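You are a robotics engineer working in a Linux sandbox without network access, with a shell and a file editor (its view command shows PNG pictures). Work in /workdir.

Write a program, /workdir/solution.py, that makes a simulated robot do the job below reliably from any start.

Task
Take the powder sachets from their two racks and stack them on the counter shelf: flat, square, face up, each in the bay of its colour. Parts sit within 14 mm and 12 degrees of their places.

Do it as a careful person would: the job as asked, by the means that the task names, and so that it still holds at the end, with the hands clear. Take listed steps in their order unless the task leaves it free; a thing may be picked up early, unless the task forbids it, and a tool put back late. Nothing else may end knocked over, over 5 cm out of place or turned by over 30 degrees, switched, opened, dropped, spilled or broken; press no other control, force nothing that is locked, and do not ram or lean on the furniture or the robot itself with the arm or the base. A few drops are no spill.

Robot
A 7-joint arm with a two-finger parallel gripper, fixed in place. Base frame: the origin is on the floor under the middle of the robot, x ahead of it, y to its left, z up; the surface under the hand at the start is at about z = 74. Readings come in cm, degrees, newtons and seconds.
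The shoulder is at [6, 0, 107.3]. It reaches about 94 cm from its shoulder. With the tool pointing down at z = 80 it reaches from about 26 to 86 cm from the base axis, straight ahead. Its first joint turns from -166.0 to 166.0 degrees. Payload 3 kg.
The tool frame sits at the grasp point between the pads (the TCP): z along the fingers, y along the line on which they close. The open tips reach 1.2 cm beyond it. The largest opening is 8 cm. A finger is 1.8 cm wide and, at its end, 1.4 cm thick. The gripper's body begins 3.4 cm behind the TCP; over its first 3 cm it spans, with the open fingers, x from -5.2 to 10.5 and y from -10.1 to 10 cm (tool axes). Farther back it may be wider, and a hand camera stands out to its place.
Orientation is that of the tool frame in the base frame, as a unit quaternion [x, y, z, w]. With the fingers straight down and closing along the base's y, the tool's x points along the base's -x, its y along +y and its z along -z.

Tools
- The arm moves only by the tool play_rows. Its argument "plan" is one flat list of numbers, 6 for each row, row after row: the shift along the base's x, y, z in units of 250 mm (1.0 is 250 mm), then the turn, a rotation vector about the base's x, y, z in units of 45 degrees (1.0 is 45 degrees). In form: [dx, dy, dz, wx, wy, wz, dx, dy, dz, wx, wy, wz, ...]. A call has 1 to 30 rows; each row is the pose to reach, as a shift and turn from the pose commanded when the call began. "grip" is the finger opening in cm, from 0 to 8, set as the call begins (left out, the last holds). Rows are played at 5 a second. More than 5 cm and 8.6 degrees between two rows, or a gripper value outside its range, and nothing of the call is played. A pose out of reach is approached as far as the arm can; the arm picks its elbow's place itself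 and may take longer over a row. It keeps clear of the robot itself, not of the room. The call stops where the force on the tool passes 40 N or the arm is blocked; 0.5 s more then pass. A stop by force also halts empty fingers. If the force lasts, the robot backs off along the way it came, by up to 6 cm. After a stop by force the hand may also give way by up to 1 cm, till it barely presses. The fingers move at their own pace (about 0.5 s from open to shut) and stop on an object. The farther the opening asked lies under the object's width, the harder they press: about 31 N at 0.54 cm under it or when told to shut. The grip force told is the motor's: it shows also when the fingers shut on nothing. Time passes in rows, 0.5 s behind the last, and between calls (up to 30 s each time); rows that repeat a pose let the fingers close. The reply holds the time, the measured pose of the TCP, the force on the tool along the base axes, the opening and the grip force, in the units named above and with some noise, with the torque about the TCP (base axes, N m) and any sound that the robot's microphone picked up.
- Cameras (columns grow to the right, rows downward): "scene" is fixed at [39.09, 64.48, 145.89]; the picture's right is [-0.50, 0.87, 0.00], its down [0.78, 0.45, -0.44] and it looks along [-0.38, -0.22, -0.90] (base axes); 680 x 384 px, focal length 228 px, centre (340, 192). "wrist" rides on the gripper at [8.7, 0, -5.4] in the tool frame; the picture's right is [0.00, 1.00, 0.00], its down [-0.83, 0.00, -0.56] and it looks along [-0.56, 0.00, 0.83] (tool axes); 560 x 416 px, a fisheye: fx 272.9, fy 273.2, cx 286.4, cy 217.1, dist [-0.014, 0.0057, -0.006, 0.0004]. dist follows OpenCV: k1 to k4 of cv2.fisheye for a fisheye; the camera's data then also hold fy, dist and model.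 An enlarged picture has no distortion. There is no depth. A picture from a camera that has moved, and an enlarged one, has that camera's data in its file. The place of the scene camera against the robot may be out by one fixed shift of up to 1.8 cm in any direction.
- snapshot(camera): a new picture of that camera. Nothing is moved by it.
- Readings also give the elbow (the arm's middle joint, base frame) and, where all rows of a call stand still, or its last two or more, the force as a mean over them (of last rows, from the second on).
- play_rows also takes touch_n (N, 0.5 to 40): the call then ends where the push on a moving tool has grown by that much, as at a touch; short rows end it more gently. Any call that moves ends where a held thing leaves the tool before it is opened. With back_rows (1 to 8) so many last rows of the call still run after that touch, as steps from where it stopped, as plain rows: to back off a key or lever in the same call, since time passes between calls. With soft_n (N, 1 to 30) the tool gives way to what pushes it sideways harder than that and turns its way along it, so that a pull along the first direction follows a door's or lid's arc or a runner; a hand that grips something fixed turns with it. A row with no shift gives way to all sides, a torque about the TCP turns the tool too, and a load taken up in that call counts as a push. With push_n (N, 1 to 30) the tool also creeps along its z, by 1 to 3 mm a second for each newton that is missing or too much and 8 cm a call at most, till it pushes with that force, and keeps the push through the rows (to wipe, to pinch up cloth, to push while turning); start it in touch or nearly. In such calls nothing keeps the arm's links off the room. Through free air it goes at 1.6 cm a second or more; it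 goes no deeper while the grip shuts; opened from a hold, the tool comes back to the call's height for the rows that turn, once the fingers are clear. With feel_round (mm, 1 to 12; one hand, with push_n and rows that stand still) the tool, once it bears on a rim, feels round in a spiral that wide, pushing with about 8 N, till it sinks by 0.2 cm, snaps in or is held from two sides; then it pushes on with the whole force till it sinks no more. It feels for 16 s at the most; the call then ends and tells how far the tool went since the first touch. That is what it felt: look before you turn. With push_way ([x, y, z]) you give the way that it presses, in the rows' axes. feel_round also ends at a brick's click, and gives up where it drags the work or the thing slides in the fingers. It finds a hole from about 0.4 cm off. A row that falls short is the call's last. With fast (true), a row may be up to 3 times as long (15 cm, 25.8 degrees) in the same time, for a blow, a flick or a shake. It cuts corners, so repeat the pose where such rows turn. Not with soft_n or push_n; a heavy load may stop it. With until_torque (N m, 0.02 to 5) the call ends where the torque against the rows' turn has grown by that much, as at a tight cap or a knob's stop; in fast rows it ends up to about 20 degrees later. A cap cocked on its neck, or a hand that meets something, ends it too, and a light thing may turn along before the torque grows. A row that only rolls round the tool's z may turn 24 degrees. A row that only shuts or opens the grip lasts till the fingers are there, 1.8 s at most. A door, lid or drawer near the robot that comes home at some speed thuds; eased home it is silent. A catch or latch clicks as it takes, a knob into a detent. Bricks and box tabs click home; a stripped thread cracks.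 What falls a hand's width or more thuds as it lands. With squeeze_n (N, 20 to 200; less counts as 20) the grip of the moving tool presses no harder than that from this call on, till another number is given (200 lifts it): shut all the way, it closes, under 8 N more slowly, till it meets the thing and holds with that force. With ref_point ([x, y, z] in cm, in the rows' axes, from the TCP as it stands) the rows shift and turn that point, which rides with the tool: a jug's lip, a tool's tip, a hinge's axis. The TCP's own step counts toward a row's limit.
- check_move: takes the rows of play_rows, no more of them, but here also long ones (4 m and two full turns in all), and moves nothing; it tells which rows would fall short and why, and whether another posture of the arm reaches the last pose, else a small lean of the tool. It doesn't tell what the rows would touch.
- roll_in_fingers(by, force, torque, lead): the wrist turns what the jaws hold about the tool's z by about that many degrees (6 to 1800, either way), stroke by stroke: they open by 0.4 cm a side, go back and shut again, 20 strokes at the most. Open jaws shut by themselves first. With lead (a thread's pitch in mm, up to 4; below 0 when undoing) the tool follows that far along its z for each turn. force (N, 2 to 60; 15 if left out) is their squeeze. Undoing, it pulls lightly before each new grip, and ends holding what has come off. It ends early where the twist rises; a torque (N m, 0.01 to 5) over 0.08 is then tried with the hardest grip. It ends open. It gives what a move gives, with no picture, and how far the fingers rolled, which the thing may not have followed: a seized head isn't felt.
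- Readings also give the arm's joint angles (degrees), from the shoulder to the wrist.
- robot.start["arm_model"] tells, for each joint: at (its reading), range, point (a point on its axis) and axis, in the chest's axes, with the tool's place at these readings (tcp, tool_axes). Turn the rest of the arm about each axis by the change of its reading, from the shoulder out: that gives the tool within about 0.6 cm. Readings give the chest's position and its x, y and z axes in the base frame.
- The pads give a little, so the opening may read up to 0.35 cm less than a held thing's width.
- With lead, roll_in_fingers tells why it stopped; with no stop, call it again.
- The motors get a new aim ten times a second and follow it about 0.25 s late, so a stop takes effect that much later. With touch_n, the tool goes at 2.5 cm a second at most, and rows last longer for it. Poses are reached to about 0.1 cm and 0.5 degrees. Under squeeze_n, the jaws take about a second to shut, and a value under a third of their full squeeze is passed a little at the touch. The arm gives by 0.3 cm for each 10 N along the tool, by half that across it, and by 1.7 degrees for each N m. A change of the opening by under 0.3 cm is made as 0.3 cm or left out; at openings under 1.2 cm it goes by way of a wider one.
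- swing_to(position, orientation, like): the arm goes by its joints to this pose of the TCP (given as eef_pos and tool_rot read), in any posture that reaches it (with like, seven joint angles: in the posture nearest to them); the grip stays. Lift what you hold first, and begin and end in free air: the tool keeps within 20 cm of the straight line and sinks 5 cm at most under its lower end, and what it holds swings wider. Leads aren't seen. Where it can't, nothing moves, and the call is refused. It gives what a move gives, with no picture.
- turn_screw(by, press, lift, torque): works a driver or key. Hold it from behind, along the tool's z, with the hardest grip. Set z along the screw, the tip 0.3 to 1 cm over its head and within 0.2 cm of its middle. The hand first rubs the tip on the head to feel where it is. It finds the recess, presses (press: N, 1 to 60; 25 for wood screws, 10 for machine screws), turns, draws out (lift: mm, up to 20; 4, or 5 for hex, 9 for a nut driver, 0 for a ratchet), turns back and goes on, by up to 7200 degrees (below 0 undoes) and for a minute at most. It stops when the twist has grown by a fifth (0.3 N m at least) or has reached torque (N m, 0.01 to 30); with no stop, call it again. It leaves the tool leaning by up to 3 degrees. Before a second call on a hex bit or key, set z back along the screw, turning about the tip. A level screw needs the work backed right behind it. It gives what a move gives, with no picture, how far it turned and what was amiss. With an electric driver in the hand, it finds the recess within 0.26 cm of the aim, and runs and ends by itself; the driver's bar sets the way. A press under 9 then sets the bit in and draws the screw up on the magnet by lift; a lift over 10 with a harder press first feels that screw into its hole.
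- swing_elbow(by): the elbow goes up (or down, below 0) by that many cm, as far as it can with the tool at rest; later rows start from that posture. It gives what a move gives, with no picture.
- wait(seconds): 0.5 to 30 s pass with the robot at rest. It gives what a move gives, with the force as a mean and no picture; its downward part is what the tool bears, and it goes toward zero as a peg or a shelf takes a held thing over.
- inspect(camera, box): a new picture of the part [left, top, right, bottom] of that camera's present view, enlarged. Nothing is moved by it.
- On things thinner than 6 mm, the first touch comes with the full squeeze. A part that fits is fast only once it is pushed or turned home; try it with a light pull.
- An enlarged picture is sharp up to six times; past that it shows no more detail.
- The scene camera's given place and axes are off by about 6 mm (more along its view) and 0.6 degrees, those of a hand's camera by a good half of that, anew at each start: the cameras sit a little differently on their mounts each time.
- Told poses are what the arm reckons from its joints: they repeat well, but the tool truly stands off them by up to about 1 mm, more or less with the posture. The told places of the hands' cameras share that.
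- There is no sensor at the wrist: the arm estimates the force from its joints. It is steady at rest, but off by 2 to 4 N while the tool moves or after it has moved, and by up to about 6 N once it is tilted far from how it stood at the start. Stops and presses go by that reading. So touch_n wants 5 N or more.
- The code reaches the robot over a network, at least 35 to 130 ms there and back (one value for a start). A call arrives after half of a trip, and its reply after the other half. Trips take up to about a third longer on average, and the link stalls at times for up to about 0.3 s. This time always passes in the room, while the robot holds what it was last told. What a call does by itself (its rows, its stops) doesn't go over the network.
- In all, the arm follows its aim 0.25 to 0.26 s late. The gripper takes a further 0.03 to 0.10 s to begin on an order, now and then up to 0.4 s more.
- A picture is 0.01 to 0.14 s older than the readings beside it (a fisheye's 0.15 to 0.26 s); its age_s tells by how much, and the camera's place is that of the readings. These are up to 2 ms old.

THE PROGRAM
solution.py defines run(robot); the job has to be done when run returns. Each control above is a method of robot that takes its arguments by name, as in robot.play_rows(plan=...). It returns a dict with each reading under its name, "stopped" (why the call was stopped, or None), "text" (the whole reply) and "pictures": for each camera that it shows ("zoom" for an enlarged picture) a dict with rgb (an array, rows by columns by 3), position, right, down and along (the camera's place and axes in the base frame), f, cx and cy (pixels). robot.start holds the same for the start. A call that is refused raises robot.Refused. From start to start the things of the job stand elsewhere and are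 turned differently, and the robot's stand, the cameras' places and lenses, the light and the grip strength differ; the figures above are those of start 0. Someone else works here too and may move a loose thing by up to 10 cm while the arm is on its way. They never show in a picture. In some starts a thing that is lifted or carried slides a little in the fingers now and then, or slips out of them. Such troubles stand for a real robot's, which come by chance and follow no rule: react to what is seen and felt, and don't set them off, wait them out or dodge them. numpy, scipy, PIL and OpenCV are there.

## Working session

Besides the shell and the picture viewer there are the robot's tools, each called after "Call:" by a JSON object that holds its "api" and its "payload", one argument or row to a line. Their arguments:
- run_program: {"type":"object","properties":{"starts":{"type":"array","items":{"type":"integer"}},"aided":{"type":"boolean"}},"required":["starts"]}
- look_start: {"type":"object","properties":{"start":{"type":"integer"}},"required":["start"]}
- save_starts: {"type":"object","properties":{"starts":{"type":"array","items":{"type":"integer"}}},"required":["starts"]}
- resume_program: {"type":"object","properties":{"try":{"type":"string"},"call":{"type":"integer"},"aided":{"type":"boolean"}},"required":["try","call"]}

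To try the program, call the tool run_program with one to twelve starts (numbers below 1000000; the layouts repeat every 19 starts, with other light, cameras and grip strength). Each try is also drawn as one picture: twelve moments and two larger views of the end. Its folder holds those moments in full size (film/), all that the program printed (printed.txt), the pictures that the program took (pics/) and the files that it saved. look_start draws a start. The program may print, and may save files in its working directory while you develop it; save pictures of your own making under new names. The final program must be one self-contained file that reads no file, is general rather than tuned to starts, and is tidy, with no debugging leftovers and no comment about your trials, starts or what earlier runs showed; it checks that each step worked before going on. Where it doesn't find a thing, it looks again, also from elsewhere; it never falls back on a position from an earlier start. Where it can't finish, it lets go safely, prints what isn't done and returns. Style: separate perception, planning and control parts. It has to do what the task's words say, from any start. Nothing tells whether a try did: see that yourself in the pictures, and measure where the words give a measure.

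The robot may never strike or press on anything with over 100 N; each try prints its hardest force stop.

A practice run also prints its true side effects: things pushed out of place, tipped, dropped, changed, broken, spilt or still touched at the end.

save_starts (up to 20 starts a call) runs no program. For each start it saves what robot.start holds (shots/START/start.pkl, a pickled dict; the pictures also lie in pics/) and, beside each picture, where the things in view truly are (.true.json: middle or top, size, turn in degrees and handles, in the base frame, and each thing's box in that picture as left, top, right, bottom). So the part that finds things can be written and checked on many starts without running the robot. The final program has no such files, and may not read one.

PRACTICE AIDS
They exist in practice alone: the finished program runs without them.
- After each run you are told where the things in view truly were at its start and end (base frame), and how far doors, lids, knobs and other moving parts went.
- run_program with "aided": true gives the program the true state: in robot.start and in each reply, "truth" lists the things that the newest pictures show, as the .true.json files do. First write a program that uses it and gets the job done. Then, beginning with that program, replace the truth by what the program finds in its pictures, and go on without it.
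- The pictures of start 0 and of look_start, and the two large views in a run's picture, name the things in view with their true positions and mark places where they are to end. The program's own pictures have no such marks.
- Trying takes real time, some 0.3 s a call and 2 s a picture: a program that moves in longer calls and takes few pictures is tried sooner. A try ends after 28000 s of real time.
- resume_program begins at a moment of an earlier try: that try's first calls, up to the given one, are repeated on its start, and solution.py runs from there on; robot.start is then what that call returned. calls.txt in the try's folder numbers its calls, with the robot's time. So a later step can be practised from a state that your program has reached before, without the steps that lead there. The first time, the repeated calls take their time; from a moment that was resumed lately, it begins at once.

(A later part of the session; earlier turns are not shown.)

```bash
cd /workdir && cat dev/sim.py dev/s2.py dev/s4.py; cat dev/harness.py; cat dev/x5.py; cat dev/res.sh
```

```text
# my own rough model of the workplace, from measured sizes; for trying plans quickly
exec(open('/workdir/dev/lib.py').read())
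import mujoco, os
LAYOUTS=pickle.load(open('/workdir/dev/layouts.pkl','rb'))
START=pickle.load(open('/workdir/shots/0/start.pkl','rb')); KIN=Kinematics(START)
PAR=dict(top=.3,mu=.28,pad=.65,mass=.07,heavy=.35,imp=10,tc=.004,edge=-22.,seam=.23,wood=.05,dt=.002,zeta=1)
def quat(R): return np.roll(Rotation.from_matrix(R).as_quat(),1)
def S(v): return ' '.join(f'{x:.6f}' for x in np.ravel(v))
def gbox(x,y,z,extra=''):
    r=np.array([x,y,z],float)/100; return f'<geom type="box" pos="{S(r.mean(1))}" size="{S(np.abs(np.diff(r))/2)}" {extra}/>'
def body(name,F,inner,free=True,extra=''): return f'<body name="{name}" pos="{S(F.origin/100)}" quat="{S(quat(F.axes))}" {extra}>{"<freejoint/>" if free else ""}{inner}</body>'
class Refused(Exception): pass
class World:
    Refused=Refused
    def __init__(s,shelf,racks,tool,stray,held=False,**par):
        P=s.P=dict(PAR,**par); s.shelf0=shelf; F=Frame.on_table(shelf.pose)
        v=[(a*7.75,b*4.8,c*P['seam']) for a in BOTH for b in BOTH for c in BOTH]+[(a*5.8,b*3.4,c*.72) for a in BOTH for b in BOTH for c in BOTH]
        s.verts=np.array(v)
        dv=[(x,y,z) for y in (-.3,.3) for x,z in ((-8.6,74.8),(-8.6,76.5),(1.7,84.3),(8.6,84.3),(8.6,74.8))]
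        sach=f'<geom type="mesh" mesh="s" mass="{P["mass"]}" friction="{P["mu"]}" rgba=".9 .5 .1 1"/>'
        w=f'friction="{P["wood"]}"'; m=lambda k:f'mass="{k}" {w}'
        sh=gbox((-9.2,9.2),(-18.3,18.3),(74,74.8),m(P["heavy"]*.5))+gbox((-9.2,-8.6),(-18.3,18.3),(74.8,76.5),m(P["heavy"]*.04))+gbox((8.6,9.2),(-18.3,18.3),(74.8,85),m(P["heavy"]*.22))
        sh+=''.join(f'<geom type="mesh" mesh="d" pos="0 {y/100} 0" {m(P['heavy']*.06)}/>' for y in (-18,-6,6,18))
        B=[body('table',F,gbox((P['edge'],60),(-150,55),(70,74),f'friction="{P["top"]}"'),False),body('shelf',F,sh)]
        for i,r in enumerate(racks):
            g=''.join(gbox(x,(-8.15,8.15),(74,79.5),w) for x in r.blocks())+gbox((-16.3,16.3),(-8.15,8.15),(74,74.5),w)
            g+=''.join(f'<geom type="mesh" mesh="s" pos="{r.slot_x(k)/100} 0 .793" xyaxes="0 1 0 0 0 1" friction="{P["mu"]}"/>' for k in r.filled())
            B.append(body(f'rack{i}',Frame.on_table(r.pose),g,False))
        rnd=np.random.default_rng(P.get('seed',0)); s.stack=[]
        for b in range(3):
            for k in range(shelf.counts[b]):
                f=Frame(F.to_base((rnd.normal(0,.3),shelf.bay_y(b)-.6+rnd.normal(0,.15),74.8+.72+1.44*k)),F.axes)
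                free=k>=shelf.counts[b]-P.get('loose',2); B.append(body(f'k{b}{k}',f,sach,free)); s.stack.append((b,k))
        B.append(body('stray',stray,sach))
        fing=''
        for i,sg in enumerate((1,-1)):
            g=gbox((-.85,.85),(0,sg*.3),(-.6,1.2),f'mass=".01" friction="{P["pad"]} .02" condim="4" contype="2" conaffinity="1"')
            g+=gbox((-.9,.9),(sg*.08,sg*1.4),(-.6,1.2),'mass=".02" friction=".1" contype="2" conaffinity="1"')+gbox((-1,1),(sg*.1,sg*2.5),(-3.4,-.6),'mass=".02" friction=".1" contype="2" conaffinity="1"')
            fing+=f'<body name="f{i}" gravcomp="1"><joint name="f{i}" type="slide" axis="0 {sg} 0" range="0 .04" damping="40" armature=".3"/>{g}</body>'
        hand=gbox((-3.2,3.2),(-10.1,10.1),(-10,-3.4),'mass="1" friction=".1" contype="2" conaffinity="1"')+gbox((-5.2,11.3),(-1.8,1.8),(-10.7,-5.7),'mass=".1" friction=".1" contype="2" conaffinity="1"')+fing
        B.append(body('hand',tool,hand,extra='gravcomp="1"'))
        xml=f'''<mujoco><option timestep="{P['dt']}" cone="elliptic" impratio="{P['imp']}" integrator="implicitfast"/>
<default><geom solref="{P['tc']} {P['zeta']}" solimp=".95 .99 .001"/></default>
<asset><mesh name="s" vertex="{S(np.array(v)/100)}"/><mesh name="d" vertex="{S(np.array(dv)/100)}"/></asset>
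<worldbody><geom type="plane" size="3 3 1"/>{''.join(B)}</worldbody>
<equality><joint joint1="f0" joint2="f1" solref=".004 1"/></equality>
<actuator><position joint="f0" kp="6000" forcerange="-35 35"/><position joint="f1" kp="6000" forcerange="-35 35"/></actuator></mujoco>'''
        s.m=mujoco.MjModel.from_xml_string(xml); s.d=mujoco.MjData(s.m); s.hb=s.m.body('hand').id
        a=s.m.jnt_dofadr[s.m.body('hand').jntadr[0]]; s.hv=slice(a,a+6); s.m.dof_armature[a:a+3]=3; s.m.dof_armature[a+3:a+6]=.1
        s.m.dof_damping[a:a+3]=300; s.m.dof_damping[a+3:a+6]=3
        s.fq=[s.m.joint(f'f{i}').qposadr[0] for i in (0,1)]
        s.cmd=s.aim=tool; s.want=0 if held else 8; s.open=1.4 if held else 8; s.d.qpos[s.fq]=s.open/200; s.q=KIN.posture(tool)
        s.force=np.zeros(3); s.peak=0; s.watch=None; s.drop_at=None; s.n=0
        mujoco.mj_forward(s.m,s.d)
        if held:
            s.m.opt.gravity[2]=0; s.tick(tool,8); s.m.opt.gravity[2]=-9.81
        s.tick(tool,5); s.start=dict(START,**s.reading())
    def frame(s,name): b=s.d.body(name); return Frame(b.xpos*100,b.xmat.reshape(3,3).copy())
    def pose(s,name='shelf'):
        f=s.frame(name); return np.array([*f.origin[:2],np.degrees(np.arctan2(f.axes[1,0],f.axes[0,0]))])
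    def tick(s,goal,n):
        """n times 20 ms toward the goal; the aim lags"""
        c0=s.cmd; d=s.d; rv=np.radians(c0.turn_to(goal)); R0=Rotation.from_matrix(c0.axes); ns=int(round(.02/s.P['dt']))
        ap=s.aim.origin/100; aq=quat(s.aim.axes); e=np.zeros(3); q0=quat(c0.axes); loc=c0.axes.T@rv
        for k in range(n):
            p=(c0.origin+(goal.origin-c0.origin)*(k+1)/n)/100; q=q0.copy(); mujoco.mju_quatIntegrate(q,loc,(k+1)/n)
            if s.drop_at is not None and d.time>=s.drop_at: s.slipping=d.time+.35; s.drop_at=None
            want=1.8 if d.time<getattr(s,'slipping',-1) else s.want
            s.open+=np.clip(want-s.open,-.32,.32); d.ctrl[:]=s.open/200
            for j in range(2):
                ap=ap+(p-ap)*.06; mujoco.mju_subQuat(e,q,aq); mujoco.mju_quatIntegrate(aq,e,.06)
                s.force=5000*(d.xpos[s.hb]-ap); mujoco.mju_subQuat(e,aq,d.xquat[s.hb])
                d.qfrc_applied[s.hv]=(*-s.force,*(34*e)); mujoco.mj_step(s.m,d,ns//2)
        s.cmd=goal; s.aim=Frame(ap*100,Rotation.from_quat(np.roll(aq,-1)).as_matrix())
        s.force=s.force+300*d.qvel[s.hv][:3]; s.peak=max(s.peak,np.linalg.norm(s.force))
        if s.watch: s.watch(s)
    def reading(s,stopped=None):
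        t=s.frame('hand'); q=KIN.posture(t) if not s.P.get('nokin') else None
        if q is not None: s.q=q
        return {'eef_pos':t.origin,'tool_rot':Rotation.from_matrix(t.axes).as_quat(),'finger_gap':max(0,s.d.qpos[s.fq].sum()*100),'grip_force':abs(s.d.actuator_force[0]),'force':s.force,'stopped':stopped,'joint angles':s.q}
    def gripped(s): return s.want==0 and s.d.qpos[s.fq].sum()*100>.3 and s.open<.1
    def play_rows(s,plan,grip=None,touch_n=None,fast=False,**kw):
        if grip is not None: s.want=grip
        c0=s.cmd; stop=None; held=s.gripped() and abs(s.d.actuator_force[0])>8; s.n+=1
        for row in np.reshape(plan,(-1,6)):
            goal=Frame(c0.origin+25*row[:3],turn(row[3:],45)@c0.axes); a=s.cmd
            parts=max(2,int(np.linalg.norm(goal.origin-a.origin)/.25+.999)) if touch_n else 2
            for k in range(parts):
                s.tick(a.toward(goal,(k+1)/parts),5)
                if np.linalg.norm(s.force)>(touch_n or 40): stop='force'
                if held and s.d.qpos[s.fq].sum()*100<.2: stop='left'
                if stop: break
            if stop: break
        if stop=='force': s.tick(s.cmd,3); s.cmd=s.aim=s.frame('hand')
        s.tick(s.cmd,30)
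        return s.reading(stop)
    def swing_to(s,position,orientation,like):
        goal=Frame(np.array(position),Rotation.from_quat(orientation).as_matrix())
        if s.gripped(): s.tick(goal,150); s.tick(goal,30)
        else:
            a=s.m.jnt_qposadr[s.m.body('hand').jntadr[0]]; s.d.qpos[a:a+7]=(*goal.origin/100,*quat(goal.axes)); s.d.qvel[s.hv]=0; s.cmd=s.aim=goal; mujoco.mj_forward(s.m,s.d); s.tick(goal,3)
        return s.reading()
    def local(s,name='stray'):
        sh=Shelf(s.pose()); f=s.frame(name); c,yaw,slope=in_shelf(sh,f); return c,yaw,slope,int(np.sign(f.axes[2,2]))
    def say(s,name='stray'):
        c,yaw,slope,up=s.local(name); return f'{c.round(1)} y{yaw:.0f} s{slope:.0f} {"up" if up>0 else "dn"}'
def scene(layout,counts,left=None):
    L=LAYOUTS[layout]; shelf=Shelf(np.array(L['shelf']['pose']),L['shelf']['colours'],list(counts))
    racks=[Rack(np.array(x['pose']),1-2*i,[Sachet(*y) for y in x['slots']]) for i,x in enumerate(L['racks'])]
    return shelf,racks
def lying(shelf,x,y,yaw,z=TABLE+.7,down=False):
    F=Frame.on_table(shelf.pose); return Frame(F.to_base((x,y,z)),F.axes@turn(UP,yaw)@turn((1,0,0),180*down))
class TrueSurvey(Survey):
    """the survey, told from the model with some noise"""
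    def __init__(s,arm,w,shelf,racks,rnd): s.arm,s.w,s.shelf,s.racks,s.rnd=arm,w,shelf,racks,rnd; s.err=rnd.normal(0,(.06,.06,.1))
    def update(s,view,thing):
        if thing is s.shelf: thing.pose=s.w.pose()+s.err
        return True
    def confirm(s,thing):
        b=thing.pose; s.update(None,thing)
        if apart(b,thing.pose): raise Setback('moved')
    def approach(s,thing,place): s.arm.swing(place); s.confirm(thing)
    def find_stray(s,colour,spot):
        s.update(None,s.shelf); f=s.w.frame('stray')
        if f.origin[2]<70: return None
        return Frame(f.origin+s.rnd.normal(0,(.2,.2,.2)),turn(s.rnd.normal(0,2.,3),1)@f.axes)
    def stack_grown(s,bay):
        c,yaw,slope,up=s.w.local(); return up>0 and slope<8 and abs(yaw)<15 and abs(c[0])<3 and abs(c[1]-s.shelf.bay_y(bay))<2 and abs(c[2]-s.shelf.level(bay)-.6)<1
def make_job(w,shelf,racks,seed=0,cls=None):
    job=(cls or Job)(w); job.arm.look=lambda:None; job.survey=TrueSurvey(job.arm,w,shelf,racks,np.random.default_rng(seed)); job.in_order=lambda b:True
    return job
exec(open('/workdir/dev/sim.py').read())
from collections import Counter
from multiprocessing import Pool
def kind(w,shelf,racks):
    (x,y,z),yaw,slope,up=w.local(); f=w.frame('stray')
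    if z<70: return 'floor'
    top=f.to_base(w.verts)[:,2].max()
    if x>9.2 and abs(y)<24 and (slope<30 or top<82): return 'behind'
    if slope>30: return 'steep'
    for r in racks:
        l=Frame.on_table(r.pose).to_local(f.origin)
        if abs(l[0])<17 and abs(l[1])<9.5 and z>79: return 'racktop'
    if abs(x)<3 and abs(y)<15 and abs(yaw)<25 and slope<15 and z<shelf.level(shelf.bay_at(y))+1.6: return 'bayflat'
    if z<75.2: return 'counter' if x<0 else 'behind'
    if z<77.6 and x<-9: return 'onlip'
    return 'tilted'
def state(rnd):
    """a random moment of a job"""
    lay=int(rnd.choice(list(LAYOUTS))); shelf,racks=scene(lay,(0,0,0)); order=[]
    for most,bays in ((1,(0,2,1)),(None,(0,1,2))):
        for bay in bays:
            pl=[(r,k) for r in sorted(racks,key=lambda r:-r.side*shelf.bay_y(bay)) for k in reversed(range(9)) if r.slots[k].colour==shelf.colours[bay] and all(o[0] is not r or o[1]!=k for o in order)]
            order+=[(r,k,bay) for r,k in pl[:most]]
    n=rnd.integers(18)
    for r,k,bay in order[:n]: r.slots[k]=None; shelf.counts[bay]+=1
    r,k,bay=order[n]; face=r.slots[k].facing; r.slots[k]=None
    return shelf,racks,r,k,bay,face
def rows(poses,step=5.,spin=20.):
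    P=[poses[0]]
    for g in poses[1:]:
        a=P[-1]; n=int(max(np.linalg.norm((g-a)[:3])/step,abs(g-a)[3]/spin))+1; P+=[a+(g-a)*(k+1)/n for k in range(n)]
    return np.array(P)
def trial(a):
    name,seed=a; rnd=np.random.default_rng(seed); shelf,racks,r,k,bay,face=state(rnd); F=Frame.on_table(shelf.pose)
    s=F.to_local(Frame.on_table(r.pose).to_base((r.slot_x(k),0,0))); ry=r.pose[2]-shelf.pose[2]
    # yaw of the face normal: ends at +90 (face toward +y) ; long axis is 90 from it
    y0=ry+(0 if face>0 else 180); P=rows(ROUTES[name](s[0],s[1],y0,shelf.bay_y(bay),shelf,bay,r.side)); out=[]
    w=World(shelf,racks,downward((30,0,130),0),lying(shelf,40,0,0),loose=1,nokin=1,mu=rnd.uniform(.25,.35),seed=seed,**EXTRA); q0=w.d.qpos.copy()
    b=w.m.body('stray'); a=w.m.jnt_qposadr[b.jntadr[0]]; v=w.m.jnt_dofadr[b.jntadr[0]]; N=4
    for t in (np.arange(N)+rnd.random(N))/N*(len(P)-1):
        i=int(t); p=P[i]+(P[i+1]-P[i])*(t-i); vel=(P[i+1]-P[i])*5*SPEED
        R=F.axes@turn(UP,p[3])@np.array([[0,0,1],[1,0,0],[0,1,0]])@turn(rnd.normal(0,1.,3),1)
        if len(p)>4: R=R@turn((1,0,0),p[4])
        w.d.qpos[:]=q0; w.d.qvel[:]=0; w.d.qpos[a:a+7]=(*F.to_base((p[0],p[1],p[2]+4.8))/100,*quat(R))
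        w.d.qvel[v:v+6]=(*(F.axes@vel[:3]/100),*(R.T@UP*np.radians(vel[3])+rnd.normal(0,.4,3)))
        mujoco.mj_step(w.m,w.d,700); out.append((kind(w,shelf,racks),(len(P)-1)*.2/N,p,w.local()))
    return out
SPEED=1; EXTRA={}
def end(y0,side=1): return y0+wrap(90-y0)-(360 if side<0 and y0>90 else 0)*np.sign(wrap(90-y0))
def A(*p): return [np.array(x,float) for x in p]
def report(names,n=150):
    with Pool(2) as pool:
        for name in names:
            R=[x for o in pool.map(trial,[(name,s) for s in range(n)]) for x in o]; C=Counter()
            for k,wt,*_ in R: C[k]+=wt/n
            print(f'{name:14s} T {sum(C.values()):.1f} bad {sum(C[k] for k in ("floor","behind","counter")):.2f} |',*[f'{k} {C[k]:.2f}' for k in ('floor','behind','counter','onlip','racktop','tilted','bayflat','steep')],flush=True)
            pickle.dump(R,open(f'/tmp/drop_{name}.pkl','wb'))
ROUTES={}
def route(name,f): ROUTES[name]=f
route('diag',lambda x,y,a,by,sh,b,sd:A((x,y,88.4,a),(0,by-3,88.4,end(a,sd))))
route('aligned',lambda x,y,a,by,sh,b,sd:A((x,y,88.4,a),(0,y-3*sd,88.4,end(a,sd)),(0,by-3,88.4,end(a,sd))))
for xl in (1,2.5,4):
  for z in (86,88.4):
    for yt in (26,20,12):
      route(f'L{xl}_{z}_{yt}',lambda x,y,a,by,sh,b,sd,xl=xl,z=z,yt=yt:A((x,y,z,a),(xl,yt*sd,z,end(a,sd)),(xl,by-3,z,end(a,sd))))
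      if z==86: route(f'R{xl}_{z}_{yt}',lambda x,y,a,by,sh,b,sd,xl=xl,z=z,yt=yt:A((x,y,z,a),(xl,y-3*sd,z,a),(xl,yt*sd,z,end(a,sd)),(xl,by-3,z,end(a,sd))))
if __name__=='__main__': report(sys.argv[1:] or list(ROUTES))
# drops on a route, then the program's rescue, in my own model
__name__='x'; exec(open('/workdir/dev/s2.py').read()); __name__='__main__'
NOTE=[]
for nm in ('plan_pinch','plan_scoop','plan_push'):
    if nm in globals():
        def wrap_(f,nm=nm):
            def g(*a):
                g.depth=getattr(wrap_,'d',0); wrap_.d=g.depth+1
                try: r=f(*a)
                finally: wrap_.d-=1
                if r and not wrap_.d: NOTE.append(nm[5:]+(f'{r.rise:.0f}' if hasattr(r,'rise') else ''))
                return r
            return g
        globals()[nm]=wrap_(globals()[nm])
_S=Setback
class Setback(_S):
    def __init__(s,m): super().__init__(m); NOTE.append('!'+m[-12:].replace(' ','_'))
def setup(name,seed,**par):
    rnd=np.random.default_rng(seed); shelf,racks,r,k,bay,face=state(rnd); F=Frame.on_table(shelf.pose)
    s=F.to_local(Frame.on_table(r.pose).to_base((r.slot_x(k),0,0))); ry=r.pose[2]-shelf.pose[2]
    y0=ry+(0 if face>0 else 180); P=rows(ROUTES[name](s[0],s[1],y0,shelf.bay_y(bay),shelf,bay,r.side))
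    w=World(shelf,racks,downward((35,15,110),30),lying(shelf,40,0,0),loose=2,mu=rnd.uniform(.25,.33),seed=seed,**par)
    b=w.m.body('stray'); a=w.m.jnt_qposadr[b.jntadr[0]]; v=w.m.jnt_dofadr[b.jntadr[0]]
    t=rnd.random()*(len(P)-1); i=int(t); p=P[i]+(P[i+1]-P[i])*(t-i); vel=(P[i+1]-P[i])*5
    R=F.axes@turn(UP,p[3])@np.array([[0,0,1],[1,0,0],[0,1,0]])@turn(rnd.normal(0,1.,3),1)
    w.d.qpos[a:a+7]=(*F.to_base((p[0],p[1],p[2]+4.8))/100,*quat(R)); w.d.qvel[v:v+6]=(*(F.axes@vel[:3]/100),*(R.T@UP*np.radians(vel[3])+rnd.normal(0,.4,3)))
    w.tick(w.cmd,100); return w,shelf,racks,bay,(len(P)-1)*.2
def rescue(a):
    name,seed,only=a; w,shelf,racks,bay,T=setup(name,seed); k=kind(w,shelf,racks); first=w.say(); NOTE.clear(); t=time.time()
    if only and k not in only: return None
    job=make_job(w,shelf,racks,seed); c0=list(shelf.counts)
    try: job.make_good(bay); ok=True
    except _S as e: ok=False
    return dict(seed=seed,kind=k,ok=ok,T=T,txt=f'{seed} {k} k{c0} b{bay} {first} -> {w.say()} F{w.peak:.0f} '+' '.join(NOTE),peak=w.peak,cpu=time.time()-t,n=len(NOTE))
if __name__=='__main__':
    name=sys.argv[1]; seeds=eval(sys.argv[2]); only=sys.argv[3].split(',') if len(sys.argv)>3 else None
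    with Pool(2) as p: R=[r for r in p.imap_unordered(rescue,[(name,s,only) for s in seeds]) if r]
    R.sort(key=lambda r:(r['kind'],r['seed'])); open('/tmp/s4.txt','w').write('\n'.join(('ok   ' if r['ok'] else 'FAIL ')+r['txt'] for r in R)+'\n')
    print(name,'lost time %.3f'%np.mean([r['T']*(not r['ok']) for r in R]),'of %.2f'%np.mean([r['T'] for r in R]),'peak',round(max(r['peak'] for r in R)),'cpu %.1f'%np.mean([r['cpu'] for r in R]),'|',*[f"{k} {sum(r['ok'] for r in R if r['kind']==k)}/{n}" for k,n in sorted(Counter(r['kind'] for r in R).items())])


# ---- development harness ----
import pickle, time, traceback
np.set_printoptions(precision=2, suppress=True, linewidth=200)
def LOG(*a):
    with open('out.txt', 'a') as f: print(*[round(float(x), 3) if isinstance(x, (float, np.floating)) else x for x in a], file=f)
class Spy:
    KNOWN = ('time','eef_pos','tool_rot','force','torque','finger_gap','grip_force','joint angles','elbow','chest position','chest axes',"joints allow a turn about the tool's z of", 'mean force')
    def __init__(s, r):
        s.r = r; s.start = r.start; s.Refused = r.Refused; s.n = 0; s.last = r.start; s.pics = []; s.seen = []; s.job = None
        s.truth(r.start)
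    def truth(s, o):
        for t in o.get('truth', []):
            c = np.array(t['centre']); key = np.r_[c, t.get('tilt', 0) / 10]
            if s.n and s.last['grip_force'] > 8 and 'sachet' in t['name'] and c[2] > 88:
                LOG('      H', s.job.arm.tool.to_local(c), t.get('tilt'), round(t['foot_top_z'][1] - t['foot_top_z'][0], 1))
            elif all(np.abs(key - k).max() > 0.35 for k in s.seen):
                s.seen.append(key)
                if s.n > 12 and (abs(c[2] - 79.3) > .15 or 'sachet' not in t['name']): LOG('      T', t['name'][-12:], t['centre'], t['yaw'], t.get('tilt'), t.get('foot_top_z'))
    def __getattr__(s, name):
        def call(**kw):
            try: o = getattr(s.r, name)(**kw)
            except s.r.Refused as e:
                LOG('   !! REFUSED', name, e); raise
            s.n += 1
            if 'eef_pos' in o:
                s.last = o
                ex = [l[:110] for l in o['text'].split('\n') if l.split(':')[0] not in s.KNOWN and l != o['stopped']]
                if len(kw.get('plan', [])) != 6 or ex or o['stopped']:
                    LOG(f'   #{s.n}', name[:5], o['time'], o['eef_pos'], 'F', o['force'], 'g', o['finger_gap'], o['grip_force'], 'q', [round(x) for x in o['joint angles']], (o['stopped'] or '')[:70], *ex)
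            else:
                p = {k: dict(v, rgb=cv2.imencode('.png', np.asarray(v['rgb'], np.uint8))[1]) for k, v in o['pictures'].items()}
                j = s.job
                rec = dict(n=s.n, pictures=p, truth=o.get('truth'), state={k: s.last[k] for k in ('eef_pos', 'tool_rot', 'finger_gap', 'time')}, mount=j.arm.mount,
                           shelf=j.shelf and dict(vars(j.shelf)), racks=[dict(pose=r.pose, slots=[x and (x.colour, x.facing) for x in r.slots]) for r in j.survey.racks])
                with open('log.pkl', 'ab') as f: pickle.dump(rec, f)
                LOG(f'   #{s.n} pic')
                s.truth(o)
            return o
        return call
def spy_on(name, say, owner=None):
    f = getattr(owner, name) if owner else globals()[name]
    def g(*a, **k):
        r = f(*a, **k); w = say(r, *a)
        if w: LOG(name, *w)
        return r
    setattr(owner, name, g) if owner else globals().__setitem__(name, g)
spy_on('best_fit', lambda r, v, t, *a: (t, r[0], r[1], r[1] - t.pose))
spy_on('calibrate', lambda r, v, t: (t.pose, *r, len(v)))
spy_on('match_band', lambda r, v, s, b, l: (b, s.counts[b], l, *r))
spy_on('judge_slots', lambda r, R: (''.join('-' if not x else '?' if x is UNREAD else x.colour[0].upper() if x.facing < 0 else x.colour[0] for x in r), len(R)))
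#spy_on('posture', lambda r, k, g: ('!! NONE', g.origin) if r is None else (), Kinematics)
def sl(p): return Frame.on_table(JOB[0].shelf.pose).to_local(p).round(1)
JOB = []
spy_on('fit_stray', lambda r, m, _: (len(m), r[0], r[1].origin, *in_shelf(JOB[0].shelf, r[1]), 'up' if r[1].axes[2, 2] > 0 else 'down'))
spy_on('plan_pinch', lambda r, *a: (r.hold, r.opening, r.cost, 'z', r.path[0].axes[:, 2] @ Frame.on_table(JOB[0].shelf.pose).axes, sl(r.path[0].origin), sl(r.path[-1].origin)) if r else ('none',))
spy_on('plan_scoop', lambda r, *a: (r.hold, r.side, r.lean, sl(r.pushing[0].origin), sl(r.raising[0].origin)) if r else ('none',))
spy_on('stack_grown', lambda r, *a: (r,))
_Setback = Setback
class Setback(_Setback):
    def __init__(s, m):
        super().__init__(m); LOG('!! SETBACK', m)
_Job, _run = Job, run
class Job(_Job):
    def __init__(s, robot):
        super().__init__(robot); robot.job = s; JOB.append(s)
    def transfer(s, rack, slot, bay):
        LOG('== transfer', rack, slot, bay, s.shelf.counts, 'drawn', rack.drawn); return super().transfer(rack, slot, bay)
    def tip_over(s, laying):
        LOG('stood', s.arm.tool.origin[2] - laying.standing().origin[2]); return super().tip_over(laying)
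def run(robot):
    t = time.process_time(); spy = Spy(robot)
    _run(spy)
    LOG('cpu', time.process_time() - t)
# drops on the way, then the rescue
import random
class Arm(Arm):
    left = 1e9; armed = False; dropped = False
    def move(arm, *goals, **o):
        if not (o.get('fast') and arm.armed): return super().move(*goals, **o)
        arm.armed = False; path = [arm.tool]
        for goal in goals:
            last = path[-1]; n = int(max(np.linalg.norm(goal.origin - last.origin) / 5, np.linalg.norm(last.turn_to(goal)) / 16)) + 1
            path += [last.toward(goal, (k + 1) / n) for k in range(n)]
        if arm.left >= len(path) - 1:
            arm.left -= len(path) - 1; return super().move(*goals, **o)
        k = int(arm.left); arm.left = arm.rnd.uniform(0, GAP); arm.dropped = True; o.update(step=5.5, spin=17)
        super().move(*path[1:k + 1], **o)
        at = sl(arm.tool.origin); yaw = np.degrees(np.arctan2(arm.tool.axes[1, 0], arm.tool.axes[0, 0])) - JOB[0].shelf.pose[2]
        super().move(*path[k + 1:], grip=1.7, **o); arm.grip(2.3)
        LOG('DROP', JOB[0].now, JOB[0].shelf.counts, f'{k}/{len(path) - 1}', at, 'yaw', round(wrap(2 * yaw) / 2), 'call', arm.robot.n)
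        return False
GAP = 50
class Job(Job):
    drops = 0; bad = set()
    def transfer(s, rack, slot, bay):
        if s.drops >= 7 or bay in s.bad: return
        s.now = s.shelf.colours[bay]; s.arm.armed = min(s.shelf.counts) > 0; s.arm.dropped = False
        try: super().transfer(rack, slot, bay)
        except Setback as e:
            s.bad.add(bay); LOG('RESULT FAIL', e); s.drops += 1; raise
        if s.arm.dropped: s.drops += 1; LOG('RESULT ok')
    def work(s):
        s.arm.rnd = random.Random(SEED + s.arm.state['eef_pos'][0] + s.arm.state['eef_pos'][1]); s.arm.left = s.arm.rnd.uniform(0, GAP)
        s.survey.find_shelf()
        for side in (1, -1): s.survey.find_rack(side)
        for bay in (0, 2, 1): s.fill(bay, most=1)
        for bay in range(3): s.fill(bay)
        s.survey.racks = []
SEED = 0
#!/bin/sh
# rescue digest
for d in /workdir/runs/$1_start${2:-*}; do echo "== $d"; awk '/^DROP/{on=1} /^RESULT/{print; on=0} on' $d/out.txt | grep -E '^(DROP|RESULT|fit_stray|plan_|stack_grown|!!)|   !!|stopped' | grep -v 'plan_.* none' | sed -E 's/^fit_stray [0-9] ([-0-9.]+) \[[^]]*\]/  fit \1/; s/np.float64//g; s/(\.[0-9])[0-9]+/\1/g; s/Hold\(face=/(/; s/ +/ /g; s/ #([0-9]+) .* q \[.*\] (stopped.*)/ #\1 \2/' | cut -c1-${3:-130}; done
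```

```bash
cd /workdir && export OMP_NUM_THREADS=1 OPENBLAS_NUM_THREADS=1 && nproc && cp -r src src_v6 && (time python3 dev/s4.py R2.5_86_12 "range(120)") 2>&1 | tail -5; grep FAIL /tmp/s4.txt | sed -E 's/ +/ /g' | cut -c6-150
```

```text
1
R2.5_86_12 lost time 1.305 of 2.71 peak 52 cpu 4.6 | bayflat 23/33 counter 0/4 floor 0/1 onlip 0/2 racktop 0/13 steep 36/57 tilted 7/10

real	4m53.587s
user	9m21.998s
sys	0m0.884s
7 bayflat k[6, 4, 1] b1 [ 0.5 -12.6 77. ] y1 s0 dn -> [ 7.9 -0.4 82.6] y-7 s90 dn F6 scoop pinch pinch pinch pinch pinch !in_and_again !in_and_ag
9 bayflat k[6, 6, 3] b2 [ 2.8 2.8 85.1] y3 s8 up -> [ 1.3 -11.4 79. ] y0 s22 up F10 pinch !_not_come_up pinch !_not_come_up pinch !_not_come_up s
17 bayflat k[6, 6, 3] b2 [ 2.6 8.4 85.1] y3 s8 up -> [ 1.4 8.5 84.9] y-1 s6 up F10 pinch !_not_come_up scoop !_not_come_up pinch !_not_come_up pi
31 bayflat k[6, 6, 4] b2 [ 2.3 -1.7 84.9] y-1 s7 up -> [ 5.5 -11.9 82.1] y0 s68 up F12 pinch !_not_come_up pinch !_not_come_up pinch !_not_come_u
49 bayflat k[4, 1, 1] b0 [ 0. -12.4 77. ] y2 s0 dn -> [ 6.3 11.1 82.3] y0 s75 up F9 scoop pinch pinch pinch pinch pinch !in_and_again !in_and_aga
69 bayflat k[6, 3, 1] b1 [ -0.8 -12.1 77. ] y-0 s0 dn -> [ 1.2 -0.7 79. ] y0 s20 up F20 scoop pinch pinch !_not_come_up pinch !_not_come_up pinch
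74 bayflat k[6, 6, 4] b2 [ 2.5 -4.1 85.1] y-1 s8 up -> [ 0.5 -0.3 84.2] y-4 s0 up F2 pinch !_not_come_up pinch !_not_come_up pinch !_not_come_up 
86 bayflat k[6, 4, 1] b1 [ 0.4 -12.7 77. ] y1 s0 dn -> [ 1.7 0.7 81. ] y0 s28 up F11 scoop pinch pinch pinch pinch pinch !in_and_again !in_and_ag
117 bayflat k[6, 6, 3] b2 [-0. 3.9 84.8] y21 s6 up -> [ 0.7 3.8 84.8] y27 s6 up F2 scoop !_not_come_up pinch !_not_come_up scoop !_not_come_up sc
119 bayflat k[6, 6, 5] b2 [ -0.7 -11.4 83.2] y-16 s13 up -> [ -2.6 -12.1 79.8] y-1 s0 up F41 scoop !_not_come_up pinch !_not_come_up pinch pinch 
47 counter k[6, 6, 1] b2 [-18.2 -12.2 74.7] y-70 s0 up -> [-18.2 -12.2 74.7] y-70 s0 up F0 !'t_get_at_it
52 counter k[6, 4, 1] b1 [-21.6 -9.1 74.7] y6 s0 up -> [-21.6 -9.1 74.7] y6 s0 up F0 !'t_get_at_it
61 counter k[4, 1, 1] b0 [-20.4 -13.4 74.7] y37 s0 dn -> [-20.4 -13.4 74.7] y37 s0 dn F0 !'t_get_at_it
91 counter k[3, 1, 1] b0 [-19.3 -14.7 74.7] y23 s0 dn -> [-19.3 -14.7 74.7] y23 s0 dn F0 !'t_get_at_it
115 floor k[6, 5, 1] b1 [-20.4 -19.2 0.7] y-66 s0 dn -> [-20.4 -19.2 0.7] y-66 s0 dn F0 !_found_again
19 onlip k[5, 1, 1] b0 [-13. -14.2 76.3] y34 s13 up -> [-13. -14.2 76.3] y34 s13 up F0 !'t_get_at_it
102 onlip k[1, 0, 1] b1 [-13.5 2.6 76.3] y-39 s13 dn -> [-13.5 2.6 76.3] y-39 s13 dn F0 !'t_get_at_it
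5 racktop k[6, 6, 2] b2 [ -1.9 -24.1 80.2] y-12 s0 dn -> [ -1.9 -24.1 80.2] y-12 s0 dn F0 !'t_get_at_it
23 racktop k[6, 5, 1] b1 [ 9.6 -26.7 82.2] y-48 s18 up -> [ 11. -27.4 80.2] y-51 s0 up F1 pinch !_not_come_up !'t_get_at_it
27 racktop k[6, 5, 1] b1 [ 10. -26.7 82.2] y-45 s18 up -> [ 11. -27.5 80.2] y-46 s0 up F1 pinch !_not_come_up !'t_get_at_it
34 racktop k[0, 0, 0] b0 [-0.9 31.6 84.8] y82 s0 dn -> [ 1.5 32.1 84.8] y85 s0 dn F1 pinch !_not_come_up pinch !_not_come_up pinch !_not_come_up 
37 racktop k[6, 5, 1] b1 [ -9.8 -31.1 80.2] y86 s0 up -> [ -9.7 -34.1 80.2] y85 s0 up F1 pinch !_not_come_up pinch !_not_come_up pinch !_not_come
41 racktop k[6, 6, 5] b2 [ 8.4 30.9 80.2] y68 s0 up -> [ 8.4 30.9 80.2] y68 s0 up F0 !'t_get_at_it
46 racktop k[6, 6, 4] b2 [ 1.7 26.4 80.2] y-89 s0 up -> [ 1.7 26.4 80.2] y-89 s0 up F0 !'t_get_at_it
55 racktop k[6, 6, 2] b2 [ 1.8 -29.2 80.2] y89 s0 dn -> [ 1.8 -29.2 80.2] y89 s0 dn F0 !'t_get_at_it
59 racktop k[6, 3, 1] b1 [ 19. -31.2 80.2] y-86 s0 up -> [ 19.7 -32.4 80.2] y-78 s0 up F13 pinch !_not_come_up pinch !_not_come_up pinch !ir_way_
77 racktop k[6, 6, 2] b2 [ 6. -30.2 80.2] y-74 s0 dn -> [ 6. -30.2 80.2] y-74 s0 dn F0 !'t_get_at_it
80 racktop k[6, 6, 1] b2 [ 3.9 -29.9 80.2] y-89 s0 dn -> [ 3.9 -29.9 80.2] y-89 s0 dn F0 !'t_get_at_it
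82 racktop k[6, 6, 5] b2 [-1.3 24.7 80.2] y9 s0 up -> [-1.3 24.7 80.2] y9 s0 up F0 !'t_get_at_it
113 racktop k[1, 0, 0] b2 [ -2.8 -30.9 84.8] y81 s0 dn -> [ -4.4 -37. 84.8] y86 s0 dn F9 pinch !_not_come_up pinch !_not_come_up pinch !_not_come
0 steep k[6, 4, 1] b1 [ 6.6 -30.9 79.3] y-85 s90 up -> [-18.5 -1. 74.7] y3 s0 dn F8 pinch !'t_get_at_it
6 steep k[6, 2, 1] b1 [ 2.7 22.6 77.2] y-4 s39 dn -> [ 2.7 22.6 77.2] y-4 s39 dn F0 !'t_get_at_it
15 steep k[6, 5, 1] b1 [ 2.1 -19.4 78.8] y-2 s90 up -> [ 0.7 -19.1 78.8] y-0 s90 up F37 pinch !_not_come_up pinch !_not_come_up pinch !_not_come_
32 steep k[1, 0, 1] b1 [ 2.4 22.4 78.1] y-10 s56 dn -> [25.1 10. 78.8] y-10 s90 up F9 pinch !_not_come_up pinch !moved !moved !moved !to_the_shel
39 steep k[6, 2, 1] b1 [ 4.8 27.7 82.1] y-88 s36 dn -> [ 4.8 27.8 82.1] y-88 s36 dn F23 pinch !ir_way_to_it pinch !ir_way_to_it pinch !ir_way_to_
45 steep k[6, 3, 1] b1 [ -3.3 -10.7 80.7] y26 s32 dn -> [ 1. -0.8 79.6] y0 s15 up F9 pinch !_not_come_up scoop pinch pinch !_not_come_up pinch !_
51 steep k[6, 6, 4] b2 [ 3.7 21.2 78.2] y-0 s57 dn -> [ 3.6 20.6 78.5] y-2 s67 up F7 pinch !'t_get_at_it
60 steep k[3, 1, 1] b0 [ 4.6 -34.3 82.9] y85 s43 dn -> [-2.5 -0.1 77.1] y7 s1 dn F42 pinch pinch !_not_come_up pinch !_not_come_up pinch !_not_co
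64 steep k[6, 6, 4] b2 [-0.3 27.3 82.1] y-84 s36 up -> [-0.3 27.3 82.1] y-83 s36 up F22 pinch !ir_way_to_it pinch !ir_way_to_it pinch !ir_way_to_
66 steep k[6, 6, 4] b2 [-1.5 26.6 82.1] y80 s36 up -> [-1.5 26.7 82.1] y80 s36 up F22 pinch !ir_way_to_it pinch !ir_way_to_it pinch !ir_way_to_it
67 steep k[5, 1, 1] b0 [ -4.7 -22.1 77.3] y0 s41 up -> [ -4.7 -22.1 77.3] y0 s41 up F0 !'t_get_at_it
70 steep k[4, 1, 1] b0 [ 3. -21.3 78.8] y-8 s78 up -> [ 3. -21.3 78.8] y-8 s78 up F0 !'t_get_at_it
81 steep k[5, 1, 1] b0 [-3.1 0.9 80.6] y21 s32 dn -> [ 7.8 12.1 82.6] y3 s89 up F10 pinch !_not_come_up scoop pinch pinch pinch pinch pinch !in_a
85 steep k[0, 0, 0] b0 [-4.6 20.7 78.8] y-0 s90 up -> [-4.6 20.7 78.8] y-0 s90 up F0 !'t_get_at_it
87 steep k[6, 3, 1] b1 [ 15.6 -22.2 78.5] y-53 s31 up -> [ 15.6 -22.2 78.5] y-53 s31 up F0 !'t_get_at_it
95 steep k[6, 2, 1] b1 [ 3.1 32.6 79.3] y83 s90 dn -> [-15.6 19.9 74.7] y89 s0 dn F7 pinch !'t_get_at_it
98 steep k[6, 6, 4] b2 [ 6.4 29.5 82.1] y89 s36 up -> [ 6.4 29.5 82.1] y89 s36 up F21 pinch !ir_way_to_it pinch !ir_way_to_it pinch !ir_way_to_it
100 steep k[6, 6, 3] b2 [ 5.7 27.4 82.1] y-89 s36 dn -> [ 5.7 27.4 82.1] y-89 s36 dn F22 pinch !ir_way_to_it pinch !ir_way_to_it pinch !ir_way_to
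108 steep k[6, 6, 3] b2 [ 5.2 30.2 79.3] y-81 s90 up -> [ 5.2 30.2 79.3] y-81 s90 up F0 !'t_get_at_it
112 steep k[1, 0, 1] b1 [-1.3 -1.9 80.4] y-51 s45 up -> [-13. 11.7 76.2] y0 s15 up F27 pinch pinch !_not_come_up !'t_get_at_it
114 steep k[6, 6, 1] b2 [ 2.5 -22.4 76.9] y-0 s35 dn -> [ 2.5 -22.4 76.9] y-0 s35 dn F0 !'t_get_at_it
8 tilted k[3, 1, 1] b0 [ 4.3 -19.9 85.1] y-19 s9 up -> [ 3. -19.9 78.6] y-0 s72 dn F52 pinch !_not_come_up pinch !_not_come_up pinch !_not_come_u
58 tilted k[3, 1, 1] b0 [ 3.5 -18.6 85.2] y-26 s8 up -> [-19.2 -12.3 74.7] y-17 s0 up F0 pinch !_not_come_up !'t_get_at_it
93 tilted k[6, 6, 5] b2 [ 3.7 9.6 85.2] y16 s9 up -> [ -6.3 -25.1 80.2] y-18 s0 up F3 pinch !_not_come_up pinch !_not_come_up pinch !_not_come_up
```

```bash
cd /workdir && cat runs/*/out.txt 2>/dev/null | grep -E '^ +H ' | python3 -c "
import sys,re,numpy as np
R=[]
for l in sys.stdin:
    v=re.findall(r'-?\d+\.?\d*(?:e-?\d+)?',l)
    if len(v)==5: R.append([float(x) for x in v])
R=np.array(R); R=R[(R[:,2]<4.5)&(R[:,2]>1)]; print(len(R)); np.set_printoptions(precision=2,suppress=True)
for q in (0,1,5,50,95,99,100): print(q,np.percentile(R,q,axis=0))
"; cat dev/falls.py | head -30
```

```text
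827
0 [-3.31 -0.77  2.47 50.    8.3 ]
1 [-2.75 -0.69  2.63 55.46  8.79]
5 [-1.09 -0.17  2.75 74.    9.6 ]
50 [-0.12 -0.01  3.14 90.    9.7 ]
95 [ 0.09  0.08  3.81 92.   12.9 ]
99 [  0.17   0.13   4.21 110.    17.17]
100 [  6.47   0.38   4.44 111.    17.7 ]
exec(open('/workdir/dev/lib.py').read())
import re,os
for d in sorted(glob.glob('/workdir/runs/0*_start*')):
    if not os.path.exists(d+'/out.txt') or 'calibrate' not in open(d+'/out.txt').read() or d.split('/')[-1][:3]<sys.argv[1]: continue
    L=open(d+'/out.txt').read().split('\n'); F=None; cur=''; nt=0; ev=[]
    for i,l in enumerate(L):
        if l.startswith('calibrate'):
            p=[float(x) for x in re.search(r'\[(.*?)\]',l).group(1).split()]; F=Frame.on_table(p)
        if l.startswith('== transfer'): cur=l[16:].split(' drawn')[0]; nt+=1
        m=re.match(r'\s+#(\d+) (\w+) (\S+) \[(.*?)\] F .* g (\S+) (\S+) q',l)
        if m:
            g,f=float(m.group(5)),float(m.group(6)); held=0.5<g<1.6 and f>8
            if i and globals().get('was') and g<0.3:
                c=F.to_local(eval('['+m.group(4)+']'))
                if c[2]>92 or abs(c[1])<19: ev.append(f'#{m.group(1)} {m.group(2)} {cur} at {c.round(0)}')
                else: ev.append('lift')
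            was=held
    print(d.split('/')[-1],nt,'; '.join(ev))
```

```bash
cd /workdir && for f in runs/*/out.txt; do awk -v f=${f:5:12} '/^plan_pinch Hold/{if(l)print l; s=$0; gsub(/np.float64/,"",s); gsub(/  +/," ",s); match(s,/span=.*z \[[^]]*\]/); l=f" "substr(s,RSTART,RLENGTH); n=0; next} l&&/^   #[0-9]+ play/{n++; if(n<=9){match($0,/ g [-0-9.]+/); l=l substr($0,RSTART+2,RLENGTH-2)}} l&&/^(!! SETBACK|RESULT|stood|stack_grown|fit_stray|== transfer)/{l=l" | "substr($0,1,28); if($0!~/^stood/){print l; l=""}} END{if(l)print l}' $f; done | sed -E 's/(\.[0-9][0-9])[0-9]+/\1/g' | cut -c1-200 | tail -50
```

```text
045_start1/o span=9.6, depth=0.2, offset=(1.56)) 8.0 8.38 z [ 0.17 0.58 -0.8 ] 7.97 7.97 7.97 7.97 0.0 | !! SETBACK it did not come u
045_start1/o span=9.6, depth=0.2, offset=(1.56)) 8.0 8.36 z [ 0.19 0.56 -0.8 ] 8.01 8.01 8.01 8.01 0.0 | !! SETBACK it did not come u
045_start1/o span=9.6, depth=0.2, offset=(1.56)) 8.0 8.35 z [ 0.18 0.56 -0.81] 7.97 7.97 7.97 7.97 0.0 | !! SETBACK it did not come u
045_start1/o span=9.6, depth=0.2, offset=(1.56)) 8.0 8.33 z [ 0.18 0.55 -0.81] 8.01 8.01 8.01 8.01 0.0 | !! SETBACK it did not come u
045_start1/o span=9.6, depth=0.2, offset=(1.56)) 8.0 8.31 z [ 0.16 0.55 -0.82] 7.97 7.97 7.97 7.97 0.0 | !! SETBACK it did not come u
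045_start10/ span=9.6, depth=2.0, offset=(0.0)) 4.0 1.00 z [-0.01 -0.02 -1. ] 3.96 3.96 3.96 1.25 1.25 1.25 1.25 1.25 | stood 0.56 2.35 | stack_grown True
045_start10/ span=9.6, depth=2.0, offset=(0.0)) 4.0 1.61 z [ 0.28 -0.45 -0.85] 3.96 3.96 3.96 1.25 1.25 1.25 1.25 1.25 1.25 | stood 0.49 | stack_grown True
045_start6/o span=9.6, depth=0.2, offset=(0.0)) 8.0 5.59 z [-0.02 -0.43 -0.9 ] 8.0 8.0 8.0 0.94 0.92 0.92 0.92 0.92 0.92 | stood 0.44 | stack_grown True
045_start6/o span=15.5, depth=2.0, offset=(0.0)) 4.0 1.05 z [ 0.15 0.03 -0.99] 4.05 4.05 4.05 1.24 1.24 1.22 1.22 1.22 1.22 | stood 0.57 | stack_grown True
045_start7/o span=9.6, depth=2.0, offset=(-6.25)) 8.0 7.92 z [ 0.08 0.56 -0.82] 7.99 7.99 7.99 7.99 1.11 1.08 0.92 0.92 0.92 | stood 0.59 | stack_grown True
045_start7/o span=9.6, depth=2.0, offset=(-3.12)) 5.0 3.56 z [-0.02 -0.31 -0.95] 5.03 5.03 5.03 1.2 1.2 1.2 1.2 1.2 1.19 | stood 0.77 | stack_grown True
045_start8/o span=9.6, depth=2.0, offset=(0.0)) 5.0 1.91 z [-0.23 -0.04 -0.97] 5.04 5.04 5.04 1.2 1.2 1.2 1.2 1.2 1.2 | stood 0.72 | stack_grown True
046_start11/ span=9.6, depth=2.0, offset=(-4.68)) 8.0 7.21 z [ 0.18 -0.56 -0.81] 7.96 7.96 7.96 0.0 | !! SETBACK it did not come u
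046_start11/ span=15.5, depth=2.0, offset=(-1.65)) 8.0 5.72 z [-0.54 -0.26 -0.8 ] 8.01 8.01 8.01 0.0 | !! SETBACK it did not come u
046_start11/ span=9.6, depth=2.0, offset=(0.0)) 8.0 4.62 z [ 0.26 -0.7 -0.67] 8.01 8.01 8.01 0.73 0.64 0.62 0.59 0.59 0.4 | stood 1.71 | stack_grown False
046_start11/ span=15.5, depth=2.0, offset=(0.0)) 5.0 2.71 z [ 0.63 -0.11 -0.77] 5.04 5.04 5.06 1.23 1.23 1.23 1.17 1.17 1.17 | stood 0.72 | stack_grown False
046_start11/ span=15.5, depth=0.2, offset=(0.0)) 8.0 6.93 z [-0.25 -0.06 -0.97] 7.96 7.96 7.96 0.0 | !! SETBACK it did not come u
046_start11/ span=9.6, depth=1.0, offset=(-1.56)) 8.0 6.02 z [ 0.3 -0.34 -0.89] 8.01 8.01 8.01 8.01 1.1 0.0 | !! SETBACK it did not come u
046_start11/ span=9.6, depth=2.0, offset=(0.0)) 8.0 3.69 z [ 0.15 -0.41 -0.9 ] 8.01 8.01 8.01 8.01 1.23 0.95 0.95 0.95 0.95 | stood 3.20 | stack_grown False
046_start11/ span=9.6, depth=2.0, offset=(0.0)) 8.0 3.31 z [ 0.34 0.5 -0.8 ] 7.96 7.99 7.96 | !! SETBACK the fingers met s
046_start11/ span=9.6, depth=1.0, offset=(3.12)) 8.0 6.74 z [-0.09 0.41 -0.91] 7.96 7.96 7.96 | !! SETBACK the fingers met s
046_start11/ span=9.6, depth=2.0, offset=(3.12)) 8.0 4.62 z [-0.08 0.51 -0.86] 7.96 7.96 7.96 | !! SETBACK the fingers met s
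046_start11/ span=9.6, depth=2.0, offset=(3.12)) 8.0 5.73 z [-0.06 0.18 -0.98] 7.96 | !! SETBACK the hand did not 
046_start11/ span=15.5, depth=1.0, offset=(0.0)) 8.0 6.42 z [ 0.59 -0.14 -0.79] 7.96 7.94 7.96 0.0 | !! SETBACK it did not come u
046_start13/ span=9.6, depth=0.2, offset=(-1.56)) 8.0 8.45 z [ 0.09 0.62 -0.78] 8.0 8.0 8.0 0.0 | !! SETBACK it did not come u
046_start13/ span=9.6, depth=1.0, offset=(3.12)) 8.0 7.96 z [ 0.08 0.59 -0.8 ] 8.0 8.0 8.0 0.0 | !! SETBACK it did not come u
046_start13/ span=9.6, depth=0.2, offset=(-1.56)) 8.0 8.36 z [ 0.12 0.58 -0.8 ] 8.0 8.0 8.0 0.0 | !! SETBACK it did not come u
046_start13/ span=9.6, depth=0.2, offset=(-1.56)) 8.0 8.36 z [ 0.13 0.58 -0.8 ] 8.0 8.0 8.0 0.0 | !! SETBACK it did not come u
046_start13/ span=9.6, depth=0.2, offset=(-1.56)) 8.0 8.37 z [ 0.14 0.58 -0.8 ] 8.0 8.0 8.0 0.0 | !! SETBACK it did not come u
046_start13/ span=9.6, depth=0.2, offset=(-1.56)) 8.0 8.39 z [ 0.13 0.59 -0.8 ] 8.0 8.0 8.0 0.0 | !! SETBACK it did not come u
046_start13/ span=9.6, depth=2.0, offset=(-3.12)) 8.0 6.39 z [-0.53 -0.23 -0.82] 8.0 8.0 8.0 0.0 | !! SETBACK it did not come u
046_start13/ span=15.5, depth=2.0, offset=(0.0)) 8.0 4.86 z [ 0.27 -0.53 -0.81] 8.0 8.0 8.0 0.0 | !! SETBACK it did not come u
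046_start13/ span=15.5, depth=0.2, offset=(0.82)) 8.0 7.97 z [ 0.3 -0.5 -0.81] 8.0 8.0 8.0 0.0 | !! SETBACK it did not come u
046_start13/ span=15.5, depth=0.2, offset=(0.82)) 8.0 7.96 z [ 0.29 -0.5 -0.81] 8.0 8.0 8.0 0.0 | !! SETBACK it did not come u
046_start13/ span=15.5, depth=0.2, offset=(0.82)) 8.0 7.96 z [ 0.3 -0.5 -0.81] 8.0 8.0 8.0 0.0 | !! SETBACK it did not come u
046_start13/ span=15.5, depth=0.2, offset=(0.82)) 8.0 7.94 z [ 0.29 -0.5 -0.82] 7.97 7.97 7.97 0.0 | !! SETBACK it did not come u
046_start14/ span=15.5, depth=2.0, offset=(0.0)) 4.0 1.26 z [ 0.35 0.04 -0.93] 3.95 3.95 3.95 0.0 | !! SETBACK it did not come u
046_start14/ span=15.5, depth=2.0, offset=(0.0)) 4.0 1.08 z [-0.06 0.19 -0.98] 4.01 4.01 4.01 0.0 | !! SETBACK it did not come u
046_start14/ span=9.6, depth=2.0, offset=(0.0)) 4.0 1.05 z [ 0.16 0. -0.99] 4.01 4.01 4.01 0.0 | !! SETBACK it did not come u
046_start14/ span=9.6, depth=2.0, offset=(6.25)) 8.0 6.58 z [-0.27 0.04 -0.96] 7.98 7.98 8.0 1.22 1.22 1.22 1.22 1.22 1.22 | stood 0.47 | stack_grown True
046_start3/o span=9.6, depth=2.0, offset=(0.0)) 8.0 4.55 z [ 0.08 -0.72 -0.69] 8.01 8.01 8.01 0.0 | !! SETBACK it did not come u
046_start3/o span=9.6, depth=2.0, offset=(0.0)) 4.0 1.00 z [ 0. 0.03 -1. ] 4.02 4.02 4.02 1.2 1.2 1.2 1.2 1.2 | stood 0.63 2.31 | stack_grown True
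046_start4/o span=9.6, depth=2.0, offset=(0.0)) 5.0 1.91 z [-0.23 0.04 -0.97] 4.96 4.96 4.96 1.25 1.25 1.25 1.25 1.25 1.25 | stood 0.58 | stack_grown True
046_start4/o span=15.5, depth=2.0, offset=(0.0)) 4.0 1.03 z [ 0.01 -0.14 -0.99] 3.94 3.94 0.0 | !! SETBACK it did not come u
046_start4/o span=9.6, depth=2.0, offset=(-4.68)) 4.0 3.83 z [-0.17 -0.45 -0.88] 3.94 3.94 3.94 | !! SETBACK the fingers met s
046_start9/o span=15.5, depth=2.0, offset=(-1.65)) 8.0 5.45 z [-0.4 0.63 -0.67] 8.01 8.01 8.01 | !! SETBACK the fingers met s
046_start9/o span=15.5, depth=2.0, offset=(-0.82)) 8.0 5.30 z [-0.32 0.51 -0.8 ] 8.01 8.01 8.01 0.0 | !! SETBACK it did not come u
046_start9/o span=15.5, depth=2.0, offset=(3.3)) 8.0 6.47 z [-0.29 0.49 -0.82] 7.96 7.96 7.96 0.0 | !! SETBACK it did not come u
046_start9/o span=15.5, depth=2.0, offset=(3.3)) 8.0 6.22 z [-0.27 0.68 -0.68] 7.99 7.99 7.99 0.0 | !! SETBACK it did not come u
046_start9/o span=9.6, depth=2.0, offset=(-4.68)) 8.0 5.34 z [ 0.48 -0.08 -0.88] 7.96 7.96 7.96 0.0 | !! SETBACK it did not come u
```

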